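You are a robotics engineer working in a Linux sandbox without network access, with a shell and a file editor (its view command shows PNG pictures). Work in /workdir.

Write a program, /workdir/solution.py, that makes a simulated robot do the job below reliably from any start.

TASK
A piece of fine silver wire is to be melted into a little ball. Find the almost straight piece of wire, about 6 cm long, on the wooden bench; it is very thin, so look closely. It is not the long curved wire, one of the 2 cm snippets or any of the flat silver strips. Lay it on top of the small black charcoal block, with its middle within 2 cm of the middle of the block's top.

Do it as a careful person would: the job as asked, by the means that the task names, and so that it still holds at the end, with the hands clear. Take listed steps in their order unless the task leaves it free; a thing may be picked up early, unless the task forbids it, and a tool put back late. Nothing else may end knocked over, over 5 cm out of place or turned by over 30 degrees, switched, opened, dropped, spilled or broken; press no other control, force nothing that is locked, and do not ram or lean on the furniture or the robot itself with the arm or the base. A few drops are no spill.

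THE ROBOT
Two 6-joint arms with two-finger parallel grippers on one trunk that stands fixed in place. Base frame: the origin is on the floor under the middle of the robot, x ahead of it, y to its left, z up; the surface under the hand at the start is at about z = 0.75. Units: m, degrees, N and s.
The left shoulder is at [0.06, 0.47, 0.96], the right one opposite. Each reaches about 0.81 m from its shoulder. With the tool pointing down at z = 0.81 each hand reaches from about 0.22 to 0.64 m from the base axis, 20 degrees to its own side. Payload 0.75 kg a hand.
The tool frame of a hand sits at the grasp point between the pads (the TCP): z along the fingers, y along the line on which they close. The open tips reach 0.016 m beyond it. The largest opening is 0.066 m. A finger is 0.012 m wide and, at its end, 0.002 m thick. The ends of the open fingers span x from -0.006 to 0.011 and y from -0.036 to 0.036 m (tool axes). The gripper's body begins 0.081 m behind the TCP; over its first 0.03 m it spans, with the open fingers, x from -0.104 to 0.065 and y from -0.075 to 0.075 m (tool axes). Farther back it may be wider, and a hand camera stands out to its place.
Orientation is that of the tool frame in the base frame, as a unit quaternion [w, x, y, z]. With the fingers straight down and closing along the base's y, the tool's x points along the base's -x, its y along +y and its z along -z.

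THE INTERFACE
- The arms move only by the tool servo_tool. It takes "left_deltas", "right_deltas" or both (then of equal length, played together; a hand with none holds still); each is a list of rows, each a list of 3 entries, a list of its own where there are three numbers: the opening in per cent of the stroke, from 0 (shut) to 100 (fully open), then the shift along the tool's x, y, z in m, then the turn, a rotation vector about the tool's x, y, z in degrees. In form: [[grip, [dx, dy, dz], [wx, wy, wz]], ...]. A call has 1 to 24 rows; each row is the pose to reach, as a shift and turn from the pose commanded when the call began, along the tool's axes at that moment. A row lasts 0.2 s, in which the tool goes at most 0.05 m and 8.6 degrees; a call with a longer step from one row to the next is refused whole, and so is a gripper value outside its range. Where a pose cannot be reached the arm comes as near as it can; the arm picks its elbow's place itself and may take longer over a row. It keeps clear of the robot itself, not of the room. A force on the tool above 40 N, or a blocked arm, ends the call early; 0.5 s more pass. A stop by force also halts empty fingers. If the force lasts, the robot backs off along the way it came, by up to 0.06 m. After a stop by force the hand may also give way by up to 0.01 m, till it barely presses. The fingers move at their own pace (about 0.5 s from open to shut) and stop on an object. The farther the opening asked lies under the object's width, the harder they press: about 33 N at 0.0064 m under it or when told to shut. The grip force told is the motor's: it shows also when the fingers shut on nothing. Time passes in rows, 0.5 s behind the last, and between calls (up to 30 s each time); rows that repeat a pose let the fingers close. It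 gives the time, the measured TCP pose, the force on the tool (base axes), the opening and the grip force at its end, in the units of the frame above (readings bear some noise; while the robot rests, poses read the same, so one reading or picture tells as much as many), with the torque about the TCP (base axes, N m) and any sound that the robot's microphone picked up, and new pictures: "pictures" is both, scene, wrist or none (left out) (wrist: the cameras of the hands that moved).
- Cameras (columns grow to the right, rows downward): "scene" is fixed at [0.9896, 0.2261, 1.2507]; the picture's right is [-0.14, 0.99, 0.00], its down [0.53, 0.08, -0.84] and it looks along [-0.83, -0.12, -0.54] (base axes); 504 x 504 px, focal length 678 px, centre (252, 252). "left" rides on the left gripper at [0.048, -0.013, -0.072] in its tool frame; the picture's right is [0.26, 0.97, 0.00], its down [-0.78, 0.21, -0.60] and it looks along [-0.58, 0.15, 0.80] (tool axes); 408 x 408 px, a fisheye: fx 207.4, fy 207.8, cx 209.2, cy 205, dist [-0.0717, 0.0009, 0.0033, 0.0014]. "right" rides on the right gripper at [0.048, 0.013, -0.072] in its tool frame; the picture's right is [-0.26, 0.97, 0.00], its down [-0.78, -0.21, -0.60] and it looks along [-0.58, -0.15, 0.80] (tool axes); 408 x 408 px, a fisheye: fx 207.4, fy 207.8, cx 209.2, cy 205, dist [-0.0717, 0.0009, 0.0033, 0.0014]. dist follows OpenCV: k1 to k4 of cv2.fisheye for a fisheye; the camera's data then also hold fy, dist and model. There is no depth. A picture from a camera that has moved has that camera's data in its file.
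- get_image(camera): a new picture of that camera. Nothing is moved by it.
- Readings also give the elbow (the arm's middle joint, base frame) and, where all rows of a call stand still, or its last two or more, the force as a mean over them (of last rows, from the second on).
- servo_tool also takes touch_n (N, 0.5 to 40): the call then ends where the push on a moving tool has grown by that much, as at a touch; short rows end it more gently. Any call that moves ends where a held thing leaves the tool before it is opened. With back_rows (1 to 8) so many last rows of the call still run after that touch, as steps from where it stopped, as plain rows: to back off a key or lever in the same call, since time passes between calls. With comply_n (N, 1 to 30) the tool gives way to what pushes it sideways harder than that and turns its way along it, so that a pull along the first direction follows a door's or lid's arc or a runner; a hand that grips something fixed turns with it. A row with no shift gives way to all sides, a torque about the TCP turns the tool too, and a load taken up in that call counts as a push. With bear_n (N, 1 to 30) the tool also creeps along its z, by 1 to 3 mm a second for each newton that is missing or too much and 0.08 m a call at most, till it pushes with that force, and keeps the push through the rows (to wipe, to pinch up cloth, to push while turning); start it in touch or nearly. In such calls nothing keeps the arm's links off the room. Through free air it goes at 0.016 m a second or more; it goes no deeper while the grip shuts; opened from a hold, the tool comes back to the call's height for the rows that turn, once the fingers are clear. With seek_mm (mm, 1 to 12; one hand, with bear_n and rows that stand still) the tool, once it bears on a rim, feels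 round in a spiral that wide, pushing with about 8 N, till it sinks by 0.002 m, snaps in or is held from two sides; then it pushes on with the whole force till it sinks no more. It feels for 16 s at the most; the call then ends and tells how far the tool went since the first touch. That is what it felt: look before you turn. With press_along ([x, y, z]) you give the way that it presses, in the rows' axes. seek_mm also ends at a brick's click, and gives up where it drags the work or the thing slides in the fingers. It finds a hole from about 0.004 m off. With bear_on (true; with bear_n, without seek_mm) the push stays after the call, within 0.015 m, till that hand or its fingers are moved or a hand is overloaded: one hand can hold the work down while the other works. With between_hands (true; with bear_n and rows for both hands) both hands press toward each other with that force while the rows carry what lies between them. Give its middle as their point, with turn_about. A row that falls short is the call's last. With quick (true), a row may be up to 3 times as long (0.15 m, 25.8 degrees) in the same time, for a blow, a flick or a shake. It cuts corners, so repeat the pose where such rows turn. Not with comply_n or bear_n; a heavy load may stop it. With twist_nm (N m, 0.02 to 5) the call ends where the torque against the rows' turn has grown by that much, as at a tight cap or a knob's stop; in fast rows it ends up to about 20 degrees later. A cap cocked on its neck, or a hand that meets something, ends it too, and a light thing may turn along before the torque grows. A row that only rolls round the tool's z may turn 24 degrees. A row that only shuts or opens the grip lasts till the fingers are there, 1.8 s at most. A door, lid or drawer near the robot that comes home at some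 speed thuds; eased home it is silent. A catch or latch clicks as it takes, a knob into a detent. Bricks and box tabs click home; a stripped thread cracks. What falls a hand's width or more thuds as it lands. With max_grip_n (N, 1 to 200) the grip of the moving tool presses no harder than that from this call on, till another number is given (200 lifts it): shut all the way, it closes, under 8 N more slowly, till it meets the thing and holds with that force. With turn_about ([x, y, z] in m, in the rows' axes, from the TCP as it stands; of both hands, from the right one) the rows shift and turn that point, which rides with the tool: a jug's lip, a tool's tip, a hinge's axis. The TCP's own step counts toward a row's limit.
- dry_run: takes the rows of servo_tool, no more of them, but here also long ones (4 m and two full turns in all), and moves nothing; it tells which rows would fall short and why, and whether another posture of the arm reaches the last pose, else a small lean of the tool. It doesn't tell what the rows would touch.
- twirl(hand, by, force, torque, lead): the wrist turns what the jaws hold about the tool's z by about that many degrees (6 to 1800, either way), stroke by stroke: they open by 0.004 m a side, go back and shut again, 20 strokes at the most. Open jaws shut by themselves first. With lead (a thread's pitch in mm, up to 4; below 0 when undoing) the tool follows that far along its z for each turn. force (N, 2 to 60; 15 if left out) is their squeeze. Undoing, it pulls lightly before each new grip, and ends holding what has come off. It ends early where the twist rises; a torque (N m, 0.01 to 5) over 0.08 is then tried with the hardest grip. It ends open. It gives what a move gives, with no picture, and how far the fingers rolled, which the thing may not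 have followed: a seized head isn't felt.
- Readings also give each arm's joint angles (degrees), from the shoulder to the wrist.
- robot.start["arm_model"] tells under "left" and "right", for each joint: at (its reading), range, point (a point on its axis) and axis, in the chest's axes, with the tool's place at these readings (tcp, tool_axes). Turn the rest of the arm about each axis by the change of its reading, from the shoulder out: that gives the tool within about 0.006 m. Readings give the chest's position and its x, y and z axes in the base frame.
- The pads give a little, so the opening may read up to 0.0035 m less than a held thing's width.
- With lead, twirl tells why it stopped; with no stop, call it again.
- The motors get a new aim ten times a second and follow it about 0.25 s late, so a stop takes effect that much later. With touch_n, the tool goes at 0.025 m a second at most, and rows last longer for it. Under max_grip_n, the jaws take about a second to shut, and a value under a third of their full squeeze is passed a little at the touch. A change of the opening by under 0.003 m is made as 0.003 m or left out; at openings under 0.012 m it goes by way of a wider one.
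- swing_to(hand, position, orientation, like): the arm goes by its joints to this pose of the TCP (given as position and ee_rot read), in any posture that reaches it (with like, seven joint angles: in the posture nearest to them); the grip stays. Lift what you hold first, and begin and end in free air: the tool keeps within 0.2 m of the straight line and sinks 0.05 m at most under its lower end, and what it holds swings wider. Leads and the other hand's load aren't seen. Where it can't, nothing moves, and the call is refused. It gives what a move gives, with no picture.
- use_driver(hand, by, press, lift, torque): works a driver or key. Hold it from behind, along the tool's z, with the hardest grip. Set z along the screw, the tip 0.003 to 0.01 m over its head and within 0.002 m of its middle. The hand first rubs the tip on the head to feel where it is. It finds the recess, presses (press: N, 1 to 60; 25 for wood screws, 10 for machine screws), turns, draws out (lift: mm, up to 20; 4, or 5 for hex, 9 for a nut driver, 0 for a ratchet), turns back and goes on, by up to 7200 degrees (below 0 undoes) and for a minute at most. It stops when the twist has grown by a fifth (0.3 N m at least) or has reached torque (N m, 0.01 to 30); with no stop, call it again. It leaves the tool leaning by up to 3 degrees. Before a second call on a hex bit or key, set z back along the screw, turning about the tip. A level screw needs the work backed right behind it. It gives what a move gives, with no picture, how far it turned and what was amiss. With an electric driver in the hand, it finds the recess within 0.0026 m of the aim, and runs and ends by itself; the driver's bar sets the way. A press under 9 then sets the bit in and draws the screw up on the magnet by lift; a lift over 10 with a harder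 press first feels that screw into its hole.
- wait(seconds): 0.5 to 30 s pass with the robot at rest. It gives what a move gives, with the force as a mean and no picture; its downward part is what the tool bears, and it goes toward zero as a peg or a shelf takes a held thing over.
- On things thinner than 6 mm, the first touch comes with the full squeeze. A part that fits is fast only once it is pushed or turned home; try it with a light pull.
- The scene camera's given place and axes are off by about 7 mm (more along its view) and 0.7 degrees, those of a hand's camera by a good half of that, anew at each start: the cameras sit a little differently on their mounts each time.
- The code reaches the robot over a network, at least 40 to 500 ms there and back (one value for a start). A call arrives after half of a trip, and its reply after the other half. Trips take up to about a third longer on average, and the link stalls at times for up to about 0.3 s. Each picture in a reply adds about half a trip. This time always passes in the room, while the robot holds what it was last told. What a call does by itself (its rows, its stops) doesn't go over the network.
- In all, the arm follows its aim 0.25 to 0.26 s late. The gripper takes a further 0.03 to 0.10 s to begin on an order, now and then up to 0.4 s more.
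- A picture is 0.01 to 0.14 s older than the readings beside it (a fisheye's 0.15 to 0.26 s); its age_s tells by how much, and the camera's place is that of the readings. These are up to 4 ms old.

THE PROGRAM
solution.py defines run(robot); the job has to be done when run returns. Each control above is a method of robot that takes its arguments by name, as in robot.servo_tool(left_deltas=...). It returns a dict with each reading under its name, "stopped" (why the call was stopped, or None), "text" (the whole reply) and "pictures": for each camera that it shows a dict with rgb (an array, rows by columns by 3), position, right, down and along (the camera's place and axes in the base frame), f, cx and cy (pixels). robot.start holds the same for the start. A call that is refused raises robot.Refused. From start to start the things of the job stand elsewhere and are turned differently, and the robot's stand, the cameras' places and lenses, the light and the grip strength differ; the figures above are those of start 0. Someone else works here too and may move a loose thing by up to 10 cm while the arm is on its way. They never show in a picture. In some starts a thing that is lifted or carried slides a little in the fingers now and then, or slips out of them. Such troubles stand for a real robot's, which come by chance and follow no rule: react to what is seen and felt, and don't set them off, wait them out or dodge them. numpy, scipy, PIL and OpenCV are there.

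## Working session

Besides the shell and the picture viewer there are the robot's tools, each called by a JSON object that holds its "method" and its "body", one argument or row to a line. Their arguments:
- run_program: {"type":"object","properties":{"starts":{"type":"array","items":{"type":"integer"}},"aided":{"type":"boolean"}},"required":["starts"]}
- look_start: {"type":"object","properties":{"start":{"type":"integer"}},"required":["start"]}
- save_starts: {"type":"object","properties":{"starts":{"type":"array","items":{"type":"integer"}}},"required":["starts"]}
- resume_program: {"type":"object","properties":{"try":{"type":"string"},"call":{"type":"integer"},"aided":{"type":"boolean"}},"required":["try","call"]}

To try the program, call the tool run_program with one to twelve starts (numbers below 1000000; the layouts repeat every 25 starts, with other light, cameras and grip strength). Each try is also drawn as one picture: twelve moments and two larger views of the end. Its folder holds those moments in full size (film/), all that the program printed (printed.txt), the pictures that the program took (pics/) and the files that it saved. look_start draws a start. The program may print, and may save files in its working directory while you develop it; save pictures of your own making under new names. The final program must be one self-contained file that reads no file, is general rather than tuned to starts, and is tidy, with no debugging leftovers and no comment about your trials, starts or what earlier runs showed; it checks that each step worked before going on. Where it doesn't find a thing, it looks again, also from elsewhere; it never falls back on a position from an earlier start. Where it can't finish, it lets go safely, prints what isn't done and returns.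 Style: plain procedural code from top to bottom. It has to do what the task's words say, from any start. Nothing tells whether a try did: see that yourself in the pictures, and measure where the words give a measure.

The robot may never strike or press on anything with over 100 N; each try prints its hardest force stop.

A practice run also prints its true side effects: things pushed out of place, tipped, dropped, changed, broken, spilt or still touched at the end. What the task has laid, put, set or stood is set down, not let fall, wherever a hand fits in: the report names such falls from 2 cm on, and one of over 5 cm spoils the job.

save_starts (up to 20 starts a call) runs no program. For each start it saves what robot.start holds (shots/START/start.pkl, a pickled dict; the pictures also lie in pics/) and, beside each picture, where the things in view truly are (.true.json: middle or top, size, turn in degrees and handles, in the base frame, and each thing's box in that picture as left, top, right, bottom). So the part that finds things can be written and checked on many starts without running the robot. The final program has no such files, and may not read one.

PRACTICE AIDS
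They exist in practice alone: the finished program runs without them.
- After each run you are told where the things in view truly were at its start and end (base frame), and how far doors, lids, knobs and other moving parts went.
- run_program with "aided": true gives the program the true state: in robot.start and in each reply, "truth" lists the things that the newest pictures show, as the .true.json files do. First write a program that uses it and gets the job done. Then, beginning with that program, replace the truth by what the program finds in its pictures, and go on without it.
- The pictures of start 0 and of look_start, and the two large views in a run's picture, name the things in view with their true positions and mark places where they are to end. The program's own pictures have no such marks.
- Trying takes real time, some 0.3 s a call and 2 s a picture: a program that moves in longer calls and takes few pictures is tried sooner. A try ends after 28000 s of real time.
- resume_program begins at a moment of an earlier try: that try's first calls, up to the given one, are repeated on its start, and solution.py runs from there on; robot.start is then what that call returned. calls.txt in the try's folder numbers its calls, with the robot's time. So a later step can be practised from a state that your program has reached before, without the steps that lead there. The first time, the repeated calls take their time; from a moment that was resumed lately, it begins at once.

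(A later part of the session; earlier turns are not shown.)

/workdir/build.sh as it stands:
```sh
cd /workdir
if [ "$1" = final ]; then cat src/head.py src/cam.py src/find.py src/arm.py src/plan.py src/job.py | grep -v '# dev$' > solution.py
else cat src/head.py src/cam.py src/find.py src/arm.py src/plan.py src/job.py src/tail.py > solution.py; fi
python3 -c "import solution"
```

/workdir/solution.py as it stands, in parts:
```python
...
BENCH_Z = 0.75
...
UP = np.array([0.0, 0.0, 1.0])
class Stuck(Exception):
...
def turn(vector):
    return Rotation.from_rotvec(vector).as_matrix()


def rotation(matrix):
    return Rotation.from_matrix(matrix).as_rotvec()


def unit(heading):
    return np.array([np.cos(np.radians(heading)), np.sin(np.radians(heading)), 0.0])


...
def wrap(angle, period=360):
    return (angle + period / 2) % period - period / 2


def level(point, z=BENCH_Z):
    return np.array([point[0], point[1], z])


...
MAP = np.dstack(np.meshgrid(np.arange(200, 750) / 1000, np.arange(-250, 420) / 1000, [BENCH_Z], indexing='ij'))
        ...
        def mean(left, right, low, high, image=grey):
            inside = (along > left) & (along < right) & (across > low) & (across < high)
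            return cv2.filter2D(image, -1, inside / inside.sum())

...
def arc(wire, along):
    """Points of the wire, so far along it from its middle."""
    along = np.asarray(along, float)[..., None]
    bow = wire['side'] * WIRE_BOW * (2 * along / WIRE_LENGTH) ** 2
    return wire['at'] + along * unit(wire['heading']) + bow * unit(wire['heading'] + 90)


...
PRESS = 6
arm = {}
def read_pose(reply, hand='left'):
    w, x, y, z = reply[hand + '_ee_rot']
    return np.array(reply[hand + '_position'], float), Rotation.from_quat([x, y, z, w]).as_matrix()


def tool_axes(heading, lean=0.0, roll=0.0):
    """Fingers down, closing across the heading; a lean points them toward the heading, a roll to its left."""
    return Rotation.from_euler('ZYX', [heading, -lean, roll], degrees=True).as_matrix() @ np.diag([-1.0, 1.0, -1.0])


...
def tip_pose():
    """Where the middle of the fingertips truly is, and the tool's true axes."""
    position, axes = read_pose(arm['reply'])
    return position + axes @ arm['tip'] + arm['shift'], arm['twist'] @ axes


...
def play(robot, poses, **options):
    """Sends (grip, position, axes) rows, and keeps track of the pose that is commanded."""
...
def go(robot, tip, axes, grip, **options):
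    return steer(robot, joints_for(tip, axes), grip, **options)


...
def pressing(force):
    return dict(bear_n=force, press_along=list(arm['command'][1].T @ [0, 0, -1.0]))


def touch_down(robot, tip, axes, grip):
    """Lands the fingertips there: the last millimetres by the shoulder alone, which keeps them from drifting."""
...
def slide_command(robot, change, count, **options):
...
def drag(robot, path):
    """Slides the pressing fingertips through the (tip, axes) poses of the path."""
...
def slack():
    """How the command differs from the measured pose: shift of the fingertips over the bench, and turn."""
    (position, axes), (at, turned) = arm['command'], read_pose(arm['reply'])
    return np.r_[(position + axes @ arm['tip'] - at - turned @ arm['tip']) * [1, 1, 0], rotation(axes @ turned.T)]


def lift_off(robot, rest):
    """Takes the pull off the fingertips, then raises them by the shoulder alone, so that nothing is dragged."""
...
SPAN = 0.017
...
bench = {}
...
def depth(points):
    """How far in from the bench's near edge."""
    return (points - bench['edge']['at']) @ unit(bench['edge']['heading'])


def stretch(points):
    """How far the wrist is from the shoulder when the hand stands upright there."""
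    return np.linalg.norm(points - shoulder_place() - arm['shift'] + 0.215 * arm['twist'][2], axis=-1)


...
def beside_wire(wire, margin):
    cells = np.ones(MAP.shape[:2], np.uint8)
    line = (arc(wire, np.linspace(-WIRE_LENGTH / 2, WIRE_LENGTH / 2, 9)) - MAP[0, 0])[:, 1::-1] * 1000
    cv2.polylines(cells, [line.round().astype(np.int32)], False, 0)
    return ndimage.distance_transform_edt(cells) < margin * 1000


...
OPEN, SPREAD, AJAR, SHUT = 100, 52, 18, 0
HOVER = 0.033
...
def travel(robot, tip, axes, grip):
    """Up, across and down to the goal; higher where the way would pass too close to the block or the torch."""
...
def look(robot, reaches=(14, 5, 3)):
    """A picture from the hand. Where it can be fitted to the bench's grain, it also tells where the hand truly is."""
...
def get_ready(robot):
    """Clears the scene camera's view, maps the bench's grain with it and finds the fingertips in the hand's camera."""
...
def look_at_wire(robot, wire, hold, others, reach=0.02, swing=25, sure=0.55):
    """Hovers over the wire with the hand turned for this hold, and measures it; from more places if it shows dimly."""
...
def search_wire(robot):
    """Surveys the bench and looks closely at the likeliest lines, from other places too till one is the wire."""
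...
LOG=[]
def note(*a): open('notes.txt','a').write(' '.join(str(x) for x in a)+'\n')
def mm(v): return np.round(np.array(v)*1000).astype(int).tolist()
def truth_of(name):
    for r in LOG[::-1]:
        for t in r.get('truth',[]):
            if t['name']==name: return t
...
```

{"method": "run_program", "body": {
  "starts": [58,32,8,1,28]
}}

```text
start 58: the program ran to its end; ended at 196 s after 125 calls; force stops 0; side effects: none; picture: runs/055_start58/film.png
truly, at the start (base frame, m): short silver wire middle [0.518, 0.154, 0.75], turned -90.0 degrees; charcoal block middle [0.606, 0.094, 0.76], turned -169.0 degrees; third hand jaw middle [0.58, 0.339, 0.826], turned to -0.0 degrees (shut 0.0, open 10.0); third hand arm middle [0.59, 0.301, 0.818], turned to 0.0 degrees (shut -25.0, open 50.0); soldering block middle [0.409, 0.456, 0.786], turned -69.0 degrees; third hand swivel middle [0.61, 0.271, 0.818], turned to 0.0 degrees (shut -80.0, open 80.0); brass tweezers arm middle [0.439, 0.227, 0.755], turned to -0.0 degrees (shut 0.0, open 4.0); soldering board middle [0.451, 0.465, 0.771], turned -90.0 degrees; brass tweezers middle [0.44, 0.221, 0.755], turned 46.0 degrees; short silver offcut middle [0.394, 0.228, 0.75], turned -90.0 degrees; long silver offcut middle [0.38, 0.231, 0.75], turned -90.0 degrees; third long silver wire bend middle [0.394, 0.0, 0.75], turned to -0.0 degrees (shut 0.0, open 80.0); wire rack middle [0.443, 0.476, 0.757], turned -90.0 degrees; third hand stand middle [0.611, 0.272, 0.781], turned -90.0 degrees; silver star plate middle [0.487, 0.176, 0.75], turned -90.0 degrees; soldering pick middle [0.434, 0.177, 0.754], turned 43.0 degrees
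truly, at the end (base frame, m): short silver wire middle [0.518, 0.154, 0.75], turned -90.0 degrees; charcoal block middle [0.606, 0.094, 0.76], turned -169.0 degrees; third long silver wire bend middle [0.394, 0.0, 0.75], turned to -0.0 degrees (shut 0.0, open 80.0); second long silver wire bend middle [0.415, 0.029, 0.75], turned to -0.0 degrees (shut 0.0, open 80.0); fourth silver bezel strip bend middle [0.358, 0.141, 0.752], turned to 0.0 degrees (shut 0.0, open 80.0); third silver bezel strip bend middle [0.352, 0.154, 0.751], turned to 0.0 degrees (shut 0.0, open 80.0); second silver bezel strip bend middle [0.345, 0.17, 0.75], turned to 0.0 degrees (shut 0.0, open 80.0); thin silver offcut middle [0.447, 0.086, 0.75], turned -90.0 degrees; first silver bezel strip bend middle [0.336, 0.186, 0.75], turned to 0.0 degrees (shut 0.0, open 80.0); soldering pick middle [0.434, 0.177, 0.754], turned 43.0 degrees; silver bezel strip middle [0.328, 0.204, 0.751], turned -90.0 degrees; silver star plate middle [0.47, 0.115, 0.75], turned -90.0 degrees; silver star plate middle [0.464, 0.143, 0.75], turned -90.0 degrees; long silver offcut middle [0.38, 0.231, 0.75], turned -90.0 degrees; short silver offcut middle [0.394, 0.228, 0.75], turned -90.0 degrees; brass tweezers middle [0.44, 0.221, 0.755], turned 46.0 degrees
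truly, parts that move: third hand jaw turns from 0 (shut) to 10 (open) degrees: -0 at the start, -0 to -0 on the way, -0 at the end; third hand arm turns from -25 (shut) to 50 (open) degrees: 0 at the start, 0 to 0 on the way, 0 at the end; third hand swivel turns from -80 (shut) to 80 (open) degrees: 0 at the start, 0 to 0 on the way, 0 at the end; brass tweezers arm turns from 0 (shut) to 4 (open) degrees: -0 at the start, -0 to -0 on the way, -0 at the end; third long silver wire bend turns from 0 (shut) to 80 (open) degrees: -0 at the start, -0 to -0 on the way, -0 at the end; torch igniter button slides from 0 (shut) to 5 (open) mm: -0 at the start, -0 to -0 on the way, -0 at the end; fourth silver bezel strip bend turns from 0 (shut) to 80 (open) degrees: 0 at the start, 0 to 0 on the way, 0 at the end; torch gas knob turns from 0 (shut) to 120 (open) degrees: 0 at the start, 0 to 0 on the way, 0 at the end

start 32: the program ran to its end; ended at 218 s after 127 calls; force stops 0; side effects: none; picture: runs/055_start32/film.png
truly, at the start (base frame, m): charcoal block middle [0.495, 0.158, 0.76], turned 25.0 degrees; soldering block middle [0.409, 0.556, 0.786], turned -69.0 degrees; long silver offcut middle [0.38, 0.331, 0.75], turned -90.0 degrees; third hand jaw middle [0.58, 0.439, 0.826], turned to -0.0 degrees (shut 0.0, open 10.0); brass tweezers arm middle [0.439, 0.327, 0.755], turned to -0.0 degrees (shut 0.0, open 4.0); soldering board middle [0.451, 0.565, 0.771], turned -90.0 degrees; brass tweezers middle [0.44, 0.321, 0.755], turned 46.0 degrees; silver bezel strip middle [0.328, 0.304, 0.751], turned -90.0 degrees; third hand arm middle [0.59, 0.401, 0.818], turned to 0.0 degrees (shut -25.0, open 50.0); first silver bezel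 strip bend middle [0.336, 0.286, 0.75], turned to 0.0 degrees (shut 0.0, open 80.0); wire rack middle [0.443, 0.576, 0.757], turned -90.0 degrees; second silver bezel strip bend middle [0.345, 0.27, 0.75], turned to 0.0 degrees (shut 0.0, open 80.0); soldering pick middle [0.434, 0.277, 0.754], turned 43.0 degrees; clear pot middle [0.332, 0.643, 0.789], turned -90.0 degrees; third silver bezel strip bend middle [0.352, 0.254, 0.751], turned to 0.0 degrees (shut 0.0, open 80.0); third hand swivel middle [0.61, 0.371, 0.818], turned to 0.0 degrees (shut -80.0, open 80.0)
truly, at the end (base frame, m): charcoal block middle [0.495, 0.158, 0.76], turned 25.0 degrees; silver wire snippet middle [0.495, 0.0, 0.75], turned -20.0 degrees; silver wire snippet middle [0.499, -0.018, 0.75], turned 2.0 degrees; silver star plate middle [0.47, 0.215, 0.75], turned -90.0 degrees; narrow silver ring middle [0.515, -0.08, 0.756], turned -90.0 degrees; soldering pick middle [0.434, 0.277, 0.754], turned 43.0 degrees; silver star plate middle [0.464, 0.243, 0.75], turned -90.0 degrees; blackened silver ring middle [0.51, -0.112, 0.757], turned -90.0 degrees; steel bench block middle [0.35, -0.2, 0.76], turned -86.0 degrees; butane blowtorch middle [0.585, 0.041, 0.821], turned -90.0 degrees; wide silver ring middle [0.56, -0.08, 0.76], turned -90.0 degrees; torch gas knob middle [0.585, 0.0, 0.875], turned to 0.0 degrees (shut 0.0, open 120.0); silver star plate middle [0.487, 0.276, 0.75], turned -90.0 degrees; felt tray middle [0.54, -0.13, 0.756], turned -90.0 degrees; brass tweezers middle [0.44, 0.321, 0.755], turned 46.0 degrees; torch igniter button middle [0.585, 0.025, 0.897], slid to -0.0 (shut 0.0, open 0.005)
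truly, parts that move: third hand jaw turns from 0 (shut) to 10 (open) degrees: -0 at the start, -0 to -0 on the way, -0 at the end; brass tweezers arm turns from 0 (shut) to 4 (open) degrees: -0 at the start, -0 to -0 on the way, -0 at the end; third hand arm turns from -25 (shut) to 50 (open) degrees: 0 at the start, 0 to 0 on the way, 0 at the end; first silver bezel strip bend turns from 0 (shut) to 80 (open) degrees: 0 at the start, 0 to 0 on the way, 0 at the end; second silver bezel strip bend turns from 0 (shut) to 80 (open) degrees: 0 at the start, 0 to 0 on the way, 0 at the end; third silver bezel strip bend turns from 0 (shut) to 80 (open) degrees: 0 at the start, 0 to 0 on the way, 0 at the end; third hand swivel turns from -80 (shut) to 80 (open) degrees: 0 at the start, 0 to 0 on the way, 0 at the end; torch igniter button slides from 0 (shut) to 5 (open) mm: -0 at the start, -0 to -0 on the way, -0 at the end

start 8: the program ran to its end; ended at 214 s after 136 calls; force stops 0; side effects: none; picture: runs/055_start8/film.png
truly, at the start (base frame, m): short silver wire middle [0.518, 0.155, 0.75], turned -90.0 degrees; charcoal block middle [0.606, 0.094, 0.76], turned -169.0 degrees; torch igniter button middle [0.585, -0.075, 0.897], slid to -0.0 (shut 0.0, open 0.005); torch gas knob middle [0.585, -0.1, 0.875], turned to 0.0 degrees (shut 0.0, open 120.0); butane blowtorch middle [0.585, -0.059, 0.821], turned -90.0 degrees; thin silver offcut middle [0.447, 0.086, 0.75], turned -90.0 degrees; long silver offcut middle [0.38, 0.231, 0.75], turned -90.0 degrees; short silver offcut middle [0.394, 0.228, 0.75], turned -90.0 degrees; silver bezel strip middle [0.328, 0.204, 0.751], turned -90.0 degrees; brass tweezers arm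 middle [0.439, 0.227, 0.755], turned to -0.0 degrees (shut 0.0, open 4.0); brass tweezers middle [0.44, 0.221, 0.755], turned 46.0 degrees; first silver bezel strip bend middle [0.336, 0.186, 0.75], turned to 0.0 degrees (shut 0.0, open 80.0); narrow silver ring middle [0.515, -0.18, 0.756], turned -90.0 degrees; second silver bezel strip bend middle [0.345, 0.17, 0.75], turned to 0.0 degrees (shut 0.0, open 80.0); fourth silver bezel strip bend middle [0.358, 0.141, 0.752], turned to 0.0 degrees (shut 0.0, open 80.0); soldering pick middle [0.434, 0.177, 0.754], turned 43.0 degrees
truly, at the end (base frame, m): short silver wire middle [0.518, 0.155, 0.75], turned -90.0 degrees; charcoal block middle [0.606, 0.094, 0.76], turned -169.0 degrees; third long silver wire bend middle [0.394, 0.0, 0.75], turned to -0.0 degrees (shut 0.0, open 80.0); fourth silver bezel strip bend middle [0.358, 0.141, 0.752], turned to 0.0 degrees (shut 0.0, open 80.0); third silver bezel strip bend middle [0.352, 0.154, 0.751], turned to 0.0 degrees (shut 0.0, open 80.0); thin silver offcut middle [0.447, 0.086, 0.75], turned -90.0 degrees; second silver bezel strip bend middle [0.345, 0.17, 0.75], turned to 0.0 degrees (shut 0.0, open 80.0); first silver bezel strip bend middle [0.336, 0.186, 0.75], turned to 0.0 degrees (shut 0.0, open 80.0); soldering pick middle [0.434, 0.177, 0.754], turned 43.0 degrees; silver star plate middle [0.47, 0.115, 0.75], turned -90.0 degrees; silver bezel strip middle [0.328, 0.204, 0.751], turned -90.0 degrees; silver star plate middle [0.464, 0.144, 0.75], turned -90.0 degrees; brass tweezers middle [0.44, 0.221, 0.755], turned 46.0 degrees; long silver offcut middle [0.38, 0.231, 0.75], turned -90.0 degrees; short silver offcut middle [0.394, 0.228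, 0.75], turned -90.0 degrees; silver star plate middle [0.486, 0.176, 0.75], turned -90.0 degrees
truly, parts that move: torch igniter button slides from 0 (shut) to 5 (open) mm: -0 at the start, -0 to -0 on the way, -0 at the end; torch gas knob turns from 0 (shut) to 120 (open) degrees: 0 at the start, 0 to 0 on the way, 0 at the end; brass tweezers arm turns from 0 (shut) to 4 (open) degrees: -0 at the start, -0 to -0 on the way, -0 at the end; first silver bezel strip bend turns from 0 (shut) to 80 (open) degrees: 0 at the start, 0 to 0 on the way, 0 at the end; second silver bezel strip bend turns from 0 (shut) to 80 (open) degrees: 0 at the start, 0 to 0 on the way, 0 at the end; fourth silver bezel strip bend turns from 0 (shut) to 80 (open) degrees: 0 at the start, 0 to 0 on the way, 0 at the end; third silver bezel strip bend turns from 0 (shut) to 80 (open) degrees: 0 at the start, 0 to 0 on the way, 0 at the end; third hand jaw turns from 0 (shut) to 10 (open) degrees: -0 at the start, -0 to -0 on the way, -0 at the end

start 1: the program ran to its end; ended at 203 s after 125 calls; force stops 0; side effects: none; picture: runs/055_start1/film.png
truly, at the start (base frame, m): charcoal block middle [0.568, 0.169, 0.76], turned 11.0 degrees; torch igniter button middle [0.585, -0.075, 0.897], slid to -0.0 (shut 0.0, open 0.005); torch gas knob middle [0.585, -0.1, 0.875], turned to 0.0 degrees (shut 0.0, open 120.0); butane blowtorch middle [0.585, -0.059, 0.821], turned -90.0 degrees; long silver offcut middle [0.38, 0.231, 0.75], turned -90.0 degrees; short silver offcut middle [0.394, 0.228, 0.75], turned -90.0 degrees; brass tweezers arm middle [0.439, 0.227, 0.755], turned to -0.0 degrees (shut 0.0, open 4.0); silver bezel strip middle [0.328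, 0.204, 0.751], turned -90.0 degrees; brass tweezers middle [0.44, 0.221, 0.755], turned 46.0 degrees; narrow silver ring middle [0.515, -0.18, 0.756], turned -90.0 degrees; soldering block middle [0.409, 0.456, 0.786], turned -69.0 degrees; first silver bezel strip bend middle [0.336, 0.186, 0.75], turned to 0.0 degrees (shut 0.0, open 80.0); third hand jaw middle [0.58, 0.339, 0.826], turned to -0.0 degrees (shut 0.0, open 10.0); fourth silver bezel strip bend middle [0.358, 0.141, 0.752], turned to 0.0 degrees (shut 0.0, open 80.0); second silver bezel strip bend middle [0.345, 0.17, 0.75], turned to 0.0 degrees (shut 0.0, open 80.0); soldering pick middle [0.434, 0.177, 0.754], turned 43.0 degrees
truly, at the end (base frame, m): short silver wire middle [0.316, 0.023, 0.75], turned -90.0 degrees; charcoal block middle [0.568, 0.169, 0.76], turned 11.0 degrees; first long silver wire bend middle [0.417, 0.064, 0.75], turned to -0.0 degrees (shut 0.0, open 80.0); fourth silver bezel strip bend middle [0.358, 0.141, 0.752], turned to 0.0 degrees (shut 0.0, open 80.0); second long silver wire bend middle [0.415, 0.029, 0.75], turned to -0.0 degrees (shut 0.0, open 80.0); third long silver wire bend middle [0.394, 0.0, 0.75], turned to -0.0 degrees (shut 0.0, open 80.0); third silver bezel strip bend middle [0.352, 0.154, 0.751], turned to 0.0 degrees (shut 0.0, open 80.0); second silver bezel strip bend middle [0.345, 0.17, 0.75], turned to 0.0 degrees (shut 0.0, open 80.0); first silver bezel strip bend middle [0.336, 0.186, 0.75], turned to 0.0 degrees (shut 0.0, open 80.0); soldering pick middle [0.434, 0.177, 0.754], turned 43.0 degrees; silver star plate middle [0.47, 0.115, 0.75], turned -90.0 degrees; silver bezel strip middle [0.328, 0.204, 0.751], turned -90.0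 degrees; silver star plate middle [0.464, 0.143, 0.75], turned -90.0 degrees; brass tweezers middle [0.44, 0.221, 0.755], turned 46.0 degrees; short silver offcut middle [0.394, 0.228, 0.75], turned -90.0 degrees; long silver offcut middle [0.38, 0.231, 0.75], turned -90.0 degrees
truly, parts that move: torch igniter button slides from 0 (shut) to 5 (open) mm: -0 at the start, -0 to -0 on the way, -0 at the end; torch gas knob turns from 0 (shut) to 120 (open) degrees: 0 at the start, 0 to 0 on the way, 0 at the end; brass tweezers arm turns from 0 (shut) to 4 (open) degrees: -0 at the start, -0 to -0 on the way, -0 at the end; first silver bezel strip bend turns from 0 (shut) to 80 (open) degrees: 0 at the start, 0 to 0 on the way, 0 at the end; third hand jaw turns from 0 (shut) to 10 (open) degrees: -0 at the start, -0 to -0 on the way, -0 at the end; fourth silver bezel strip bend turns from 0 (shut) to 80 (open) degrees: 0 at the start, 0 to 0 on the way, 0 at the end; second silver bezel strip bend turns from 0 (shut) to 80 (open) degrees: 0 at the start, 0 to 0 on the way, 0 at the end; third hand arm turns from -25 (shut) to 50 (open) degrees: 0 at the start, 0 to 0 on the way, 0 at the end

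start 28: the program ran to its end; ended at 172 s after 115 calls; force stops 4, the hardest at 41 N; side effects: none; picture: runs/055_start28/film.png
truly, at the start (base frame, m): short silver wire middle [0.345, -0.005, 0.75], turned -90.0 degrees; charcoal block middle [0.613, 0.098, 0.76], turned 179.0 degrees; torch gas knob middle [0.585, -0.1, 0.875], turned to 0.0 degrees (shut 0.0, open 120.0); torch igniter button middle [0.585, -0.075, 0.897], slid to -0.0 (shut 0.0, open 0.005); narrow silver ring middle [0.515, -0.18, 0.756], turned -90.0 degrees; blackened silver ring middle [0.51, -0.212, 0.757], turned -90.0 degrees; steel bench block middle [0.35, -0.3, 0.76], turned -86.0 degrees; butane blowtorch middle [0.585, -0.059, 0.821], turned -90.0 degrees; soldering pick middle [0.434, 0.177, 0.754], turned 43.0 degrees; wide silver ring middle [0.56, -0.18, 0.76], turned -90.0 degrees; second silver bezel strip bend middle [0.345, 0.17, 0.75], turned to 0.0 degrees (shut 0.0, open 80.0); third silver bezel strip bend middle [0.352, 0.154, 0.751], turned to 0.0 degrees (shut 0.0, open 80.0); first silver bezel strip bend middle [0.336, 0.186, 0.75], turned to 0.0 degrees (shut 0.0, open 80.0); fourth silver bezel strip bend middle [0.358, 0.141, 0.752], turned to 0.0 degrees (shut 0.0, open 80.0); brass tweezers middle [0.44, 0.221, 0.755], turned 46.0 degrees; silver bezel strip middle [0.328, 0.204, 0.751], turned -90.0 degrees
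truly, at the end (base frame, m): charcoal block middle [0.613, 0.098, 0.76], turned 179.0 degrees; third hand jaw middle [0.596, 0.344, 0.815], turned to -0.0 degrees (shut 0.0, open 10.0); third hand arm middle [0.597, 0.304, 0.814], turned to 8.1 degrees (shut -25.0, open 50.0); soldering board middle [0.463, 0.463, 0.771], turned -89.0 degrees; wire rack middle [0.442, 0.477, 0.757], turned -89.0 degrees; soldering block middle [0.42, 0.452, 0.786], turned -68.0 degrees; third hand swivel middle [0.61, 0.272, 0.818], turned to -12.8 degrees (shut -80.0, open 80.0); quench bowl middle [0.695, 0.375, 0.773], turned -90.0 degrees; third hand stand middle [0.611, 0.272, 0.781], turned -90.0 degrees; flux dish middle [0.68, 0.5, 0.76], turned -90.0 degrees; brass tweezers arm middle [0.439, 0.227, 0.755], turned to -0.0 degrees (shut 0.0, open 4.0); brass tweezers middle [0.44, 0.221, 0.755], turned 46.0 degrees; clear pot middle [0.341, 0.537, 0.789], turned -88.0 degrees; silver star plate middle [0.487, 0.176, 0.75], turned -90.0 degrees; short silver offcut middle [0.394, 0.228, 0.75], turned -90.0 degrees; long silver offcut middle [0.38, 0.231, 0.75], turned -90.0 degrees
truly, parts that move: torch gas knob turns from 0 (shut) to 120 (open) degrees: 0 at the start, 0 to 0 on the way, 0 at the end; torch igniter button slides from 0 (shut) to 5 (open) mm: -0 at the start, -0 to -0 on the way, -0 at the end; second silver bezel strip bend turns from 0 (shut) to 80 (open) degrees: 0 at the start, 0 to 0 on the way, 0 at the end; third silver bezel strip bend turns from 0 (shut) to 80 (open) degrees: 0 at the start, 0 to 0 on the way, 0 at the end; first silver bezel strip bend turns from 0 (shut) to 80 (open) degrees: 0 at the start, 0 to 0 on the way, 0 at the end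; fourth silver bezel strip bend turns from 0 (shut) to 80 (open) degrees: 0 at the start, 0 to 0 on the way, 0 at the end; brass tweezers arm turns from 0 (shut) to 4 (open) degrees: -0 at the start, -0 to -0 on the way, -0 at the end; third hand jaw turns from 0 (shut) to 10 (open) degrees: -0 at the start, -0 to -0 on the way, -0 at the end
```

```bash
cd /workdir; for s in 58 32 8 1 28; do echo == $s; grep -E 'GX|STOP|Stuck' runs/055_start$s/notes.txt | sed -e 's/, /,/g' -e 's/GX //' | cut -c1-130; done
```

```text
== 58
spot [312,38,750] 87 [[52]]
h-194 2.4/0.3:1.56 -1.5/0.1:1.29 1.9/0.1:1.59 -1.9/-0.3:1.34 1.7/0.0:1.51 -2.1/-0.1:1.24 eps 0.22 0.21 0.22
h-104 2.3/-0.0:1.77 -2.2/0.5:0.88 1.6/0.4:1.72 -2.3/0.4:0.63 1.3/0.4:1.65 -2.4/0.5:0.67 eps 0.75 0.92 0.83
h-14 1.8/0.0:1.95 -1.9/0.3:0.69 1.6/0.3:1.68 -1.9/0.3:0.58 1.7/0.5:2.03 -2.1/0.5:0.58 eps 1.06 0.92 1.22
h75 2.2/0.2:2.09 -1.6/0.3:1.29 1.8/0.6:1.79 -1.9/0.4:1.36 1.6/0.5:1.71 -1.9/0.4:1.36 eps 0.68 0.36 0.29
== 32
spot [320,47,750] 94 [[67]]
h-193 2.1/-0.2:1.39 -2.0/-0.4:0.94 1.6/-0.5:1.37 -2.3/-0.3:0.70 1.7/-0.6:1.40 -2.5/-0.6:0.96 eps 0.38 0.56 0.37
h-103 2.1/-0.4:1.40 -2.2/-0.2:0.75 1.9/-0.3:1.35 -2.1/-0.4:0.70 1.6/-0.4:1.37 -2.2/-0.5:0.55 eps 0.55 0.55 0.69
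h-13 1.5/0.2:1.05 -2.4/0.3:1.45 1.5/0.7:1.03 -2.3/0.5:1.22 1.7/0.5:0.97 -2.2/0.4:1.18 eps -0.33 -0.16 -0.18
h76 2.0/0.4:0.88 -2.0/0.5:1.80 1.7/0.2:0.94 -2.2/0.5:1.61 1.9/0.3:0.71 -2.1/0.3:1.51 eps -0.78 -0.56 -0.67
== 8
spot [311,12,750] 89 [[60]]
h-196 2.4/0.0:0.38 -1.7/-0.1:1.31 2.5/0.0:0.42 -1.6/0.0:1.37 2.5/0.2:0.43 -1.4/0.2:1.30 eps -0.78 -0.81 -0.73
h-106 1.9/0.5:0.73 -2.2/1.0:0.89 1.7/0.8:0.76 -2.4/0.9:0.75 1.7/0.7:0.74 -2.1/0.6:0.75 eps -0.14 0.01 -0.01
h-16 1.9/-0.4:1.33 -2.2/-0.5:1.26 1.4/-0.6:1.16 -2.4/-0.5:1.01 1.3/-0.5:1.24 -2.3/-0.7:1.10 eps 0.06 0.13 0.12
h73 1.7/0.6:1.50 -2.4/0.6:1.94 1.4/0.8:1.46 -2.8/0.7:1.75 1.2/0.6:1.50 -3.0/0.9:1.85 eps -0.37 -0.24 -0.30
== 1
spot [345,64,750] 87 [[45]]
h-189 2.1/-0.2:1.42 -2.0/-0.3:1.45 1.6/-0.3:1.30 -1.9/-0.4:1.34 1.8/-0.1:1.39 -1.6/-0.3:1.43 eps -0.02 -0.04 -0.03
h-99 2.2/-0.0:1.10 -1.9/0.2:0.66 1.8/0.3:1.13 -2.1/0.2:0.48 1.8/0.3:1.13 -2.2/0.5:0.71 eps 0.37 0.55 0.35
h-9 2.1/-0.1:0.81 -1.9/-0.1:0.97 1.7/-0.5:1.25 -2.3/-0.2:1.08 1.3/-0.4:1.18 -2.3/-0.7:1.19 eps -0.13 0.14 -0.01
h80 1.7/0.1:0.80 -2.1/0.2:1.54 1.7/0.1:0.70 -2.0/0.1:1.28 1.7/0.1:0.80 -2.0/0.1:1.18 eps -0.62 -0.48 -0.32
== 28
spot [551,419,750] 82 [[58]]
STOPPED 44 stopped in row 5 (left hand): the force on the tool passed its limit a
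h-140 1.3/0.9:33.43 -2.4/1.8:33.01 1.6/1.7:33.19 -2.1/1.8:33.26 1.9/1.9:33.70 -2.0/1.9:33.34 eps 0.35 -0.06 0.30
STOPPED 63 stopped in row 6 (left hand): the force on the tool passed its limit a
h-50 2.6/-1.1:32.64 -1.1/-1.4:33.48 2.6/-1.5:32.70 -1.1/-1.5:34.01 2.8/-1.6:32.77 -0.8/-1.6:33.88 eps -0.71 -1.10 -0.93
STOPPED 83 stopped in row 6 (left hand): the force on the tool passed its limit a
h39 0.0/-1.3:33.60 -4.4/-1.4:33.34 -0.9/-1.4:33.39 -4.8/-1.4:33.54 -0.9/-1.7:33.71 -4.6/-1.7:33.11 eps 0.22 -56.24 -56.15
STOPPED 103 stopped in row 6 (left hand): the force on the tool passed its limit a
h129 -0.1/1.9:33.50 -4.8/2.1:32.59 -0.9/2.3:32.75 -4.7/2.2:32.45 -0.9/2.5:32.66 -4.9/2.2:32.71 eps -55.54 -54.79 -54.94
```

```bash
cd /workdir; cat > src/exp_level.py <<'E'

def H(t): return t['yaw']+(23.5 if t['tilt']<90 else -23.5)
def rock(robot,spot,h,G):
    go(robot,spot+0.01*UP,tool_axes(h,0,2),G,hold=3); half=arm['reply']['left_finger_gap']/2+0.001
    touch_down(robot,spot+0.002*UP,tool_axes(h,0,2),G); rest=slack(); Z=[]
    for k in range(4):
        if k:
            slide_command(robot,np.r_[0,0,0,arm['twist'].T@unit(h)*np.radians(4.5)*(-1)**k],3,**pressing(PRESS))
            play(robot,[(G,)+arm['command']]*4,**pressing(PRESS))
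        tip,axes=tip_pose(); Z.append((tip[2]-BENCH_Z-half*abs(axes[2,1]))*1000*np.sign(axes[2,1]))
    lift_off(robot,rest)
    return (Z[0]+Z[1])/1.19,(Z[2]+Z[3])/1.19
def real_run(robot):
    get_ready(robot)
    wire=search_wire(robot); home=wire['at']+[0.004,0,0]; h0=wire['heading']
    free=ndimage.distance_transform_edt((bench['things']<0.5)&(depth(MAP)>0)&~beside_wire(wire,0.003))/1000
    score=np.minimum(free,0.045)-0.05*np.abs(stretch(MAP)-0.5)-(MAP[...,1]>0.2)
    spot=MAP[np.unravel_index(score.argmax(),score.shape)]
    for h in (20,-160):
        travel(robot,spot+HOVER*UP,tool_axes(h),OPEN); look(robot)
        go(robot,spot+HOVER*UP,tool_axes(h),OPEN,hold=2); look(robot)
        note('GX h',h,'open %.2f %.2f'%rock(robot,spot,h,OPEN),'shut %.2f %.2f'%rock(robot,spot,h,3))
    for k,tilt in enumerate([0,0,0.4,0.4,-0.4,-0.4,0.8,0.8,-0.8,-0.8,1.2,1.2,-1.2,-1.2]):
        def mk(wire):
            return dict(tip=arc(wire,[-SPAN,SPAN]).mean(0)+0.001*UP,axes=tool_axes(20+wrap(wire['heading']+70,180),0,tilt),grip=SPREAD,steps=[1])
        wire=look_at_wire(robot,wire,mk(wire),bench['things'],0.025,45)
        if wire['score']<0.3: note('GX lost'); return
        hold=mk(wire); d=22*(-1 if wrap(wire['heading']-h0+5,180)>0 else 1)
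        t0=truth_of('short silver wire'); w0=wire
        landed=touch_down(robot,hold['tip'],hold['axes'],hold['grip'])
        rest,(tip,axes)=slack(),tip_pose()
        off=mm([(tip - hold['tip']) @ unit(wire['heading']), (tip - hold['tip']) @ unit(wire['heading'] + 90)])
        m=home-wire['at']; m*=min(1,0.004/np.linalg.norm(m)); n0=len(LOG)
        ok=drag(robot,[(tip+m*s,turn(np.radians(d*s)*UP)@hold['axes']) for s in (.33,.66,1)])
        end,turned=tip_pose(); spin=np.degrees(rotation(turned@axes.T)[2])
        lv=[np.degrees((arm['twist']@read_pose(r)[1])[2,1]) for r in LOG[n0-1:]]
        lift_off(robot,rest); t1=truth_of('short silver wire')
        mv=np.array(t1['centre'])-t0['centre']; e=mv-(end-tip)
        note('GX',tilt,'' if landed and ok else 'FAIL',off,'lv',*['%.1f'%v for v in lv],'turn %d r %.2f'%(spin,wrap(H(t1)-H(t0),180)/spin),'FLIP' if (t0['tilt']<90)!=(t1['tilt']<90) else '','lead',mm(e@axes[:,0]*np.sign(d)))
        wire=dict(wire,heading=w0['heading']+wrap(H(t1)-H(t0),180),at=level(w0['at']+mv))
E
sh build.sh; cat src/exp_level.py >> solution.py; python3 -c "import solution"
```

```text
(no output)
```

{"method": "run_program", "body": {
  "starts": [58,32,8],
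  "aided": true
}}

```text
start 58: the program ran to its end; ended at 475 s after 293 calls; force stops 0; side effects: none; picture: runs/056_start58/film.png
truly, at the start (base frame, m): short silver wire middle [0.518, 0.154, 0.75], turned -90.0 degrees; charcoal block middle [0.606, 0.094, 0.76], turned -169.0 degrees; third hand jaw middle [0.58, 0.339, 0.826], turned to -0.0 degrees (shut 0.0, open 10.0); third hand arm middle [0.59, 0.301, 0.818], turned to 0.0 degrees (shut -25.0, open 50.0); soldering block middle [0.409, 0.456, 0.786], turned -69.0 degrees; third hand swivel middle [0.61, 0.271, 0.818], turned to 0.0 degrees (shut -80.0, open 80.0); brass tweezers arm middle [0.439, 0.227, 0.755], turned to -0.0 degrees (shut 0.0, open 4.0); soldering board middle [0.451, 0.465, 0.771], turned -90.0 degrees; brass tweezers middle [0.44, 0.221, 0.755], turned 46.0 degrees; short silver offcut middle [0.394, 0.228, 0.75], turned -90.0 degrees; long silver offcut middle [0.38, 0.231, 0.75], turned -90.0 degrees; third long silver wire bend middle [0.394, 0.0, 0.75], turned to -0.0 degrees (shut 0.0, open 80.0); wire rack middle [0.443, 0.476, 0.757], turned -90.0 degrees; third hand stand middle [0.611, 0.272, 0.781], turned -90.0 degrees; silver star plate middle [0.487, 0.176, 0.75], turned -90.0 degrees; soldering pick middle [0.434, 0.177, 0.754], turned 43.0 degrees
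truly, at the end (base frame, m): short silver wire middle [0.502, 0.149, 0.75], turned -48.0 degrees; charcoal block middle [0.606, 0.094, 0.76], turned -169.0 degrees; pink stone middle [0.487, 0.174, 0.752], turned -90.0 degrees; silver star plate middle [0.483, 0.174, 0.75], turned -90.0 degrees; purple stone middle [0.466, 0.142, 0.752], turned -90.0 degrees; silver star plate middle [0.464, 0.143, 0.75], turned -90.0 degrees; red stone middle [0.475, 0.114, 0.752], turned -60.0 degrees; silver star plate middle [0.47, 0.115, 0.75], turned -90.0 degrees; thin silver offcut middle [0.447, 0.086, 0.75], turned -90.0 degrees; soldering pick middle [0.434, 0.177, 0.754], turned 43.0 degrees; brass tweezers middle [0.44, 0.221, 0.755], turned 46.0 degrees; brass tweezers arm middle [0.439, 0.227, 0.755], turned to -0.0 degrees (shut 0.0, open 4.0); short silver offcut middle [0.394, 0.228, 0.75], turned -90.0 degrees; third hand stand middle [0.611, 0.272, 0.781], turned -90.0 degrees; third hand swivel middle [0.61, 0.271, 0.818], turned to 0.0 degrees (shut -80.0, open 80.0); long silver offcut middle [0.38, 0.231, 0.75], turned -90.0 degrees
truly, parts that move: third hand jaw turns from 0 (shut) to 10 (open) degrees: -0 at the start, -0 to -0 on the way, -0 at the end; third hand arm turns from -25 (shut) to 50 (open) degrees: 0 at the start, 0 to 0 on the way, 0 at the end; third hand swivel turns from -80 (shut) to 80 (open) degrees: 0 at the start, 0 to 0 on the way, 0 at the end; brass tweezers arm turns from 0 (shut) to 4 (open) degrees: -0 at the start, -0 to -0 on the way, -0 at the end; third long silver wire bend turns from 0 (shut) to 80 (open) degrees: -0 at the start, -0 to -0 on the way, -0 at the end; torch igniter button slides from 0 (shut) to 5 (open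) mm: -0 at the start, -0 to -0 on the way, -0 at the end; fourth silver bezel strip bend turns from 0 (shut) to 80 (open) degrees: 0 at the start, 0 to 0 on the way, 0 at the end; torch gas knob turns from 0 (shut) to 120 (open) degrees: 0 at the start, 0 to 0 on the way, 0 at the end

start 32: the program ran to its end; ended at 542 s after 321 calls; force stops 0; side effects: none; picture: runs/056_start32/film.png
truly, at the start (base frame, m): charcoal block middle [0.495, 0.158, 0.76], turned 25.0 degrees; soldering block middle [0.409, 0.556, 0.786], turned -69.0 degrees; long silver offcut middle [0.38, 0.331, 0.75], turned -90.0 degrees; third hand jaw middle [0.58, 0.439, 0.826], turned to -0.0 degrees (shut 0.0, open 10.0); brass tweezers arm middle [0.439, 0.327, 0.755], turned to -0.0 degrees (shut 0.0, open 4.0); soldering board middle [0.451, 0.565, 0.771], turned -90.0 degrees; brass tweezers middle [0.44, 0.321, 0.755], turned 46.0 degrees; silver bezel strip middle [0.328, 0.304, 0.751], turned -90.0 degrees; third hand arm middle [0.59, 0.401, 0.818], turned to 0.0 degrees (shut -25.0, open 50.0); first silver bezel strip bend middle [0.336, 0.286, 0.75], turned to 0.0 degrees (shut 0.0, open 80.0); wire rack middle [0.443, 0.576, 0.757], turned -90.0 degrees; second silver bezel strip bend middle [0.345, 0.27, 0.75], turned to 0.0 degrees (shut 0.0, open 80.0); soldering pick middle [0.434, 0.277, 0.754], turned 43.0 degrees; clear pot middle [0.332, 0.643, 0.789], turned -90.0 degrees; third silver bezel strip bend middle [0.352, 0.254, 0.751], turned to 0.0 degrees (shut 0.0, open 80.0); third hand swivel middle [0.61, 0.371, 0.818], turned to 0.0 degrees (shut -80.0, open 80.0)
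truly, at the end (base frame, m): short silver wire middle [0.314, 0.204, 0.75], turned -48.0 degrees; charcoal block middle [0.495, 0.158, 0.76], turned 25.0 degrees; fourth silver bezel strip bend middle [0.358, 0.241, 0.752], turned to 0.0 degrees (shut 0.0, open 80.0); third silver bezel strip bend middle [0.352, 0.254, 0.751], turned to 0.0 degrees (shut 0.0, open 80.0); soldering pick middle [0.434, 0.277, 0.754], turned 43.0 degrees; third long silver wire bend middle [0.394, 0.1, 0.75], turned to -0.0 degrees (shut 0.0, open 80.0); long silver offcut middle [0.38, 0.331, 0.75], turned -90.0 degrees; silver star plate middle [0.464, 0.243, 0.75], turned -90.0 degrees; silver star plate middle [0.47, 0.215, 0.75], turned -90.0 degrees; brass tweezers middle [0.44, 0.321, 0.755], turned 46.0 degrees; brass tweezers arm middle [0.439, 0.327, 0.755], turned to -0.0 degrees (shut 0.0, open 4.0); silver star plate middle [0.487, 0.276, 0.75], turned -90.0 degrees; silver wire snippet middle [0.499, -0.018, 0.75], turned 2.0 degrees; butane blowtorch middle [0.585, 0.041, 0.821], turned -90.0 degrees; third hand stand middle [0.611, 0.372, 0.781], turned -90.0 degrees; third hand swivel middle [0.61, 0.371, 0.818], turned to 0.0 degrees (shut -80.0, open 80.0)
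truly, parts that move: third hand jaw turns from 0 (shut) to 10 (open) degrees: -0 at the start, -0 to -0 on the way, -0 at the end; brass tweezers arm turns from 0 (shut) to 4 (open) degrees: -0 at the start, -0 to -0 on the way, -0 at the end; third hand arm turns from -25 (shut) to 50 (open) degrees: 0 at the start, 0 to 0 on the way, 0 at the end; first silver bezel strip bend turns from 0 (shut) to 80 (open) degrees: 0 at the start, 0 to 0 on the way, 0 at the end; second silver bezel strip bend turns from 0 (shut) to 80 (open) degrees: 0 at the start, 0 to 0 on the way, 0 at the end; third silver bezel strip bend turns from 0 (shut) to 80 (open) degrees: 0 at the start, 0 to 0 on the way, 0 at the end; third hand swivel turns from -80 (shut) to 80 (open) degrees: 0 at the start, 0 to 0 on the way, 0 at the end; torch igniter button slides from 0 (shut) to 5 (open) mm: -0 at the start, -0 to -0 on the way, -0 at the end

start 8: the program ran to its end; ended at 469 s after 286 calls; force stops 0; side effects: none; picture: runs/056_start8/film.png
truly, at the start (base frame, m): short silver wire middle [0.518, 0.155, 0.75], turned -90.0 degrees; charcoal block middle [0.606, 0.094, 0.76], turned -169.0 degrees; torch igniter button middle [0.585, -0.075, 0.897], slid to -0.0 (shut 0.0, open 0.005); torch gas knob middle [0.585, -0.1, 0.875], turned to 0.0 degrees (shut 0.0, open 120.0); butane blowtorch middle [0.585, -0.059, 0.821], turned -90.0 degrees; thin silver offcut middle [0.447, 0.086, 0.75], turned -90.0 degrees; long silver offcut middle [0.38, 0.231, 0.75], turned -90.0 degrees; short silver offcut middle [0.394, 0.228, 0.75], turned -90.0 degrees; silver bezel strip middle [0.328, 0.204, 0.751], turned -90.0 degrees; brass tweezers arm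 middle [0.439, 0.227, 0.755], turned to -0.0 degrees (shut 0.0, open 4.0); brass tweezers middle [0.44, 0.221, 0.755], turned 46.0 degrees; first silver bezel strip bend middle [0.336, 0.186, 0.75], turned to 0.0 degrees (shut 0.0, open 80.0); narrow silver ring middle [0.515, -0.18, 0.756], turned -90.0 degrees; second silver bezel strip bend middle [0.345, 0.17, 0.75], turned to 0.0 degrees (shut 0.0, open 80.0); fourth silver bezel strip bend middle [0.358, 0.141, 0.752], turned to 0.0 degrees (shut 0.0, open 80.0); soldering pick middle [0.434, 0.177, 0.754], turned 43.0 degrees
truly, at the end (base frame, m): short silver wire middle [0.541, 0.159, 0.75], turned -113.0 degrees; charcoal block middle [0.606, 0.094, 0.76], turned -169.0 degrees; pink stone middle [0.489, 0.175, 0.752], turned -90.0 degrees; silver star plate middle [0.486, 0.176, 0.75], turned -90.0 degrees; opal stone middle [0.468, 0.148, 0.751], turned -90.0 degrees; silver star plate middle [0.464, 0.144, 0.75], turned -90.0 degrees; purple stone middle [0.466, 0.143, 0.752], turned -90.0 degrees; opal stone middle [0.468, 0.137, 0.751], turned -90.0 degrees; red stone middle [0.475, 0.114, 0.752], turned -60.0 degrees; silver star plate middle [0.47, 0.115, 0.75], turned -90.0 degrees; white stone middle [0.47, 0.113, 0.751], turned -90.0 degrees; brass tweezers arm middle [0.439, 0.227, 0.755], turned to -0.0 degrees (shut 0.0, open 4.0); soldering pick middle [0.434, 0.177, 0.754], turned 43.0 degrees; brass tweezers middle [0.44, 0.221, 0.755], turned 46.0 degrees; thin silver offcut middle [0.447, 0.086, 0.75], turned -90.0 degrees; third hand stand middle [0.61, 0.272, 0.781], turned -90.0 degrees
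truly, parts that move: torch igniter button slides from 0 (shut) to 5 (open) mm: -0 at the start, -0 to -0 on the way, -0 at the end; torch gas knob turns from 0 (shut) to 120 (open) degrees: 0 at the start, 0 to 0 on the way, 0 at the end; brass tweezers arm turns from 0 (shut) to 4 (open) degrees: -0 at the start, -0 to -0 on the way, -0 at the end; first silver bezel strip bend turns from 0 (shut) to 80 (open) degrees: 0 at the start, 0 to 0 on the way, 0 at the end; second silver bezel strip bend turns from 0 (shut) to 80 (open) degrees: 0 at the start, 0 to 0 on the way, 0 at the end; fourth silver bezel strip bend turns from 0 (shut) to 80 (open) degrees: 0 at the start, 0 to 0 on the way, 0 at the end; third silver bezel strip bend turns from 0 (shut) to 80 (open) degrees: 0 at the start, 0 to 0 on the way, 0 at the end; third hand jaw turns from 0 (shut) to 10 (open) degrees: -0 at the start, -0 to -0 on the way, -0 at the end
```

```bash
cd /workdir; for s in 58 32 8; do echo == $s; grep -E 'GX|STOP|Stuck' runs/056_start$s/notes.txt | sed -e 's/, /,/g' -e 's/GX //' | cut -c1-130; done
```

```text
== 58
h 20 open 0.87 0.91 shut 0.54 0.61
h -160 open 0.58 0.14 shut -0.01 -0.02
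0  [-1,-2] lv 0.3 0.1 0.2 0.3 turn -22 r 0.05  lead -5
0  [1,1] lv 0.2 0.0 -0.2 0.3 turn -21 r 0.05  lead -4
0.4  [1,0] lv 0.3 0.7 0.6 0.6 turn -21 r -0.00  lead -5
0.4  [-1,-2] lv 0.6 0.5 0.7 0.7 turn -21 r -0.32  lead -3
-0.4  [1,0] lv -0.6 -0.3 0.0 -0.1 turn -22 r -0.32 FLIP lead -11
-0.4  [2,0] lv -0.9 -0.3 -0.1 -0.1 turn -21 r 0.59  lead -3
0.8  [0,1] lv 1.3 0.9 0.7 0.8 turn -21 r 0.19  lead -6
0.8  [1,1] lv 0.4 1.1 1.0 0.9 turn 21 r -0.05  lead 1
-0.8  [1,-1] lv -1.2 -0.9 -0.7 -0.6 turn 21 r 0.00  lead 5
-0.8  [1,1] lv -1.1 -0.8 -0.3 -0.7 turn 22 r 0.04  lead 6
1.2  [2,1] lv 0.8 1.1 1.2 1.2 turn 20 r -0.10  lead 1
1.2  [0,3] lv 1.5 1.2 1.2 1.2 turn 21 r -0.09  lead 3
-1.2  [1,2] lv -1.2 -1.4 -1.0 -1.1 turn 22 r 0.00  lead 5
-1.2  [0,0] lv -0.8 -1.1 -1.3 -1.3 turn 22 r 0.18  lead 5
== 32
h 20 open -0.48 -0.49 shut -0.30 -0.69
h -160 open 0.73 0.59 shut 0.77 0.58
0  [0,1] lv 0.6 0.2 0.0 -0.0 turn -21 r 0.05  lead -5
0  [-2,-1] lv 0.6 0.4 0.3 0.3 turn -23 r -0.09  lead -6
0.4  [-2,-1] lv 0.8 0.8 0.8 0.9 turn -22 r -0.54 FLIP lead -10
0.4  [2,0] lv -0.3 0.4 1.0 0.9 turn -22 r 0.13  lead -6
-0.4  [-1,0] lv -0.2 -0.3 -0.0 0.2 turn -21 r 0.61  lead -2
-0.4  [0,1] lv -0.5 -0.3 0.0 0.1 turn -22 r 0.40  lead -1
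0.8  [1,1] lv 1.0 1.1 1.1 0.9 turn 22 r 0.04  lead 3
0.8  [1,1] lv 1.1 1.1 1.1 0.9 turn 22 r 0.09  lead 4
-0.8  [3,0] lv -1.2 -0.9 -0.9 -0.6 turn 21 r 0.05  lead 6
-0.8  [1,-1] lv -0.6 -0.6 -0.8 -0.7 turn 22 r 0.09  lead 7
1.2  [4,2] lv 0.7 1.2 1.3 1.5 turn 22 r 0.09  lead 2
1.2  [0,1] lv 1.2 1.3 1.4 1.5 turn -22 r 0.09  lead -6
-1.2  [0,0] lv -0.7 -1.0 -1.1 -1.5 turn 22 r 0.04  lead 7
-1.2  [1,1] lv -1.6 -1.0 -0.6 -0.7 turn -21 r -0.00  lead -5
== 8
h 20 open -0.08 -0.30 shut 0.43 0.11
h -160 open -0.30 -0.30 shut -0.49 -0.06
0  [0,1] lv 0.1 0.1 0.3 0.1 turn -23 r 0.17  lead -2
0  [0,0] lv 0.2 0.1 0.1 0.1 turn -21 r 0.23  lead 0
0.4  [1,0] lv 0.2 0.4 0.3 0.5 turn 21 r 0.14  lead -1
0.4  [2,1] lv -0.0 0.3 0.8 0.1 turn 20 r 0.19  lead -3
-0.4  [1,-1] lv -0.8 -0.1 0.0 0.2 turn -21 r 0.93  lead 5
-0.4  [2,0] lv -0.7 -0.4 -0.6 -0.7 turn 22 r 0.27  lead -8
0.8  [1,1] lv 0.5 0.8 0.8 0.9 turn 21 r 0.09  lead -5
0.8  [1,0] lv 0.7 0.7 0.8 1.0 turn 21 r 0.14  lead -7
-0.8  [1,-2] lv -1.1 -0.7 -0.7 -1.0 turn 21 r 0.83  lead -4
-0.8  [1,-1] lv -1.0 -0.6 -0.7 -0.8 turn 21 r 0.09  lead -7
1.2  [-1,-2] lv 1.3 1.4 1.4 1.6 turn -21 r -0.00  lead 5
1.2  [2,1] lv 0.5 1.6 1.8 1.4 turn -21 r -0.14  lead 3
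-1.2  [1,1] lv -1.2 -0.6 -1.2 -1.1 turn -21 r 0.77  lead 9
-1.2  [0,0] lv -1.5 -1.3 -1.4 -1.4 turn 21 r -0.28  lead -4
```

```bash
cd /workdir; cat > src/exp_fast.py <<'E'

def H(t): return t['yaw']+(23.5 if t['tilt']<90 else -23.5)
def real_run(robot):
    global PRESS
    get_ready(robot)
    wire=search_wire(robot); home=wire['at']+[0.004,0,0]; h0=wire['heading']
    V=[(52,1,6),(52,1,6),(70,0,6),(70,0,6),(70,1,6),(70,1,6),(52,1,2),(52,1,2),(52,1,16),(52,1,16),(70,1,16),(70,1,16),(52,0,6),(52,0,6)]
    while V:
        away=np.linalg.norm(home-wire['at'])>0.008
        G,fast,PRESS=(52,1,6) if away else V.pop(0); a=G*0.00033
        def mk(wire):
            return dict(tip=arc(wire,[-a,a]).mean(0)+0.001*UP,axes=tool_axes(20+wrap(wire['heading']+70,180),0,0),grip=G,steps=[1])
        wire=look_at_wire(robot,wire,mk(wire),bench['things'],0.025,45)
        if wire['score']<0.3 or len(LOG)>330: note('GX lost'); return
        hold=mk(wire); d=25*(-1 if wrap(wire['heading']-h0+5,180)>0 else 1)
        t0=truth_of('short silver wire'); w0=wire
        landed=touch_down(robot,hold['tip'],hold['axes'],hold['grip'])
        rest,(tip,axes)=slack(),tip_pose(); n0=len(LOG)
        off=mm([(tip - hold['tip']) @ unit(wire['heading']), (tip - hold['tip']) @ unit(wire['heading'] + 90)])
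        if away: ok=drag(robot,[(tip+home-wire['at'],hold['axes'])])
        else: ok=slide_command(robot,np.r_[0,0,0,arm['twist'].T@UP*np.radians(d)],3 if fast else 12,**pressing(PRESS))
        end,turned=tip_pose(); spin=np.degrees(rotation(turned@axes.T)[2])
        lv=[np.degrees((arm['twist']@read_pose(r)[1])[2,1]) for r in LOG[n0-1:]]; dt=LOG[-1]['clock']-LOG[n0-1]['clock']
        lift_off(robot,rest); t1=truth_of('short silver wire')
        mv=np.array(t1['centre'])-t0['centre']
        note('GX','move' if away else (G,fast,PRESS),'' if landed and ok else 'FAIL',off,'lv',*['%.1f'%v for v in lv],'%.1fs turn %d got %d'%(dt,spin,wrap(H(t1)-H(t0),180)),'FLIP' if (t0['tilt']<90)!=(t1['tilt']<90) else '','hand',mm((end-tip)@axes[:,:2]),'wire',mm(mv@axes[:,:2]),'t%d'%t0['tilt'])
        wire=dict(wire,heading=w0['heading']+wrap(H(t1)-H(t0),180),at=level(w0['at']+mv))
E
sh build.sh; cat src/exp_fast.py >> solution.py; python3 -c "import solution"
```

```text
(no output)
```

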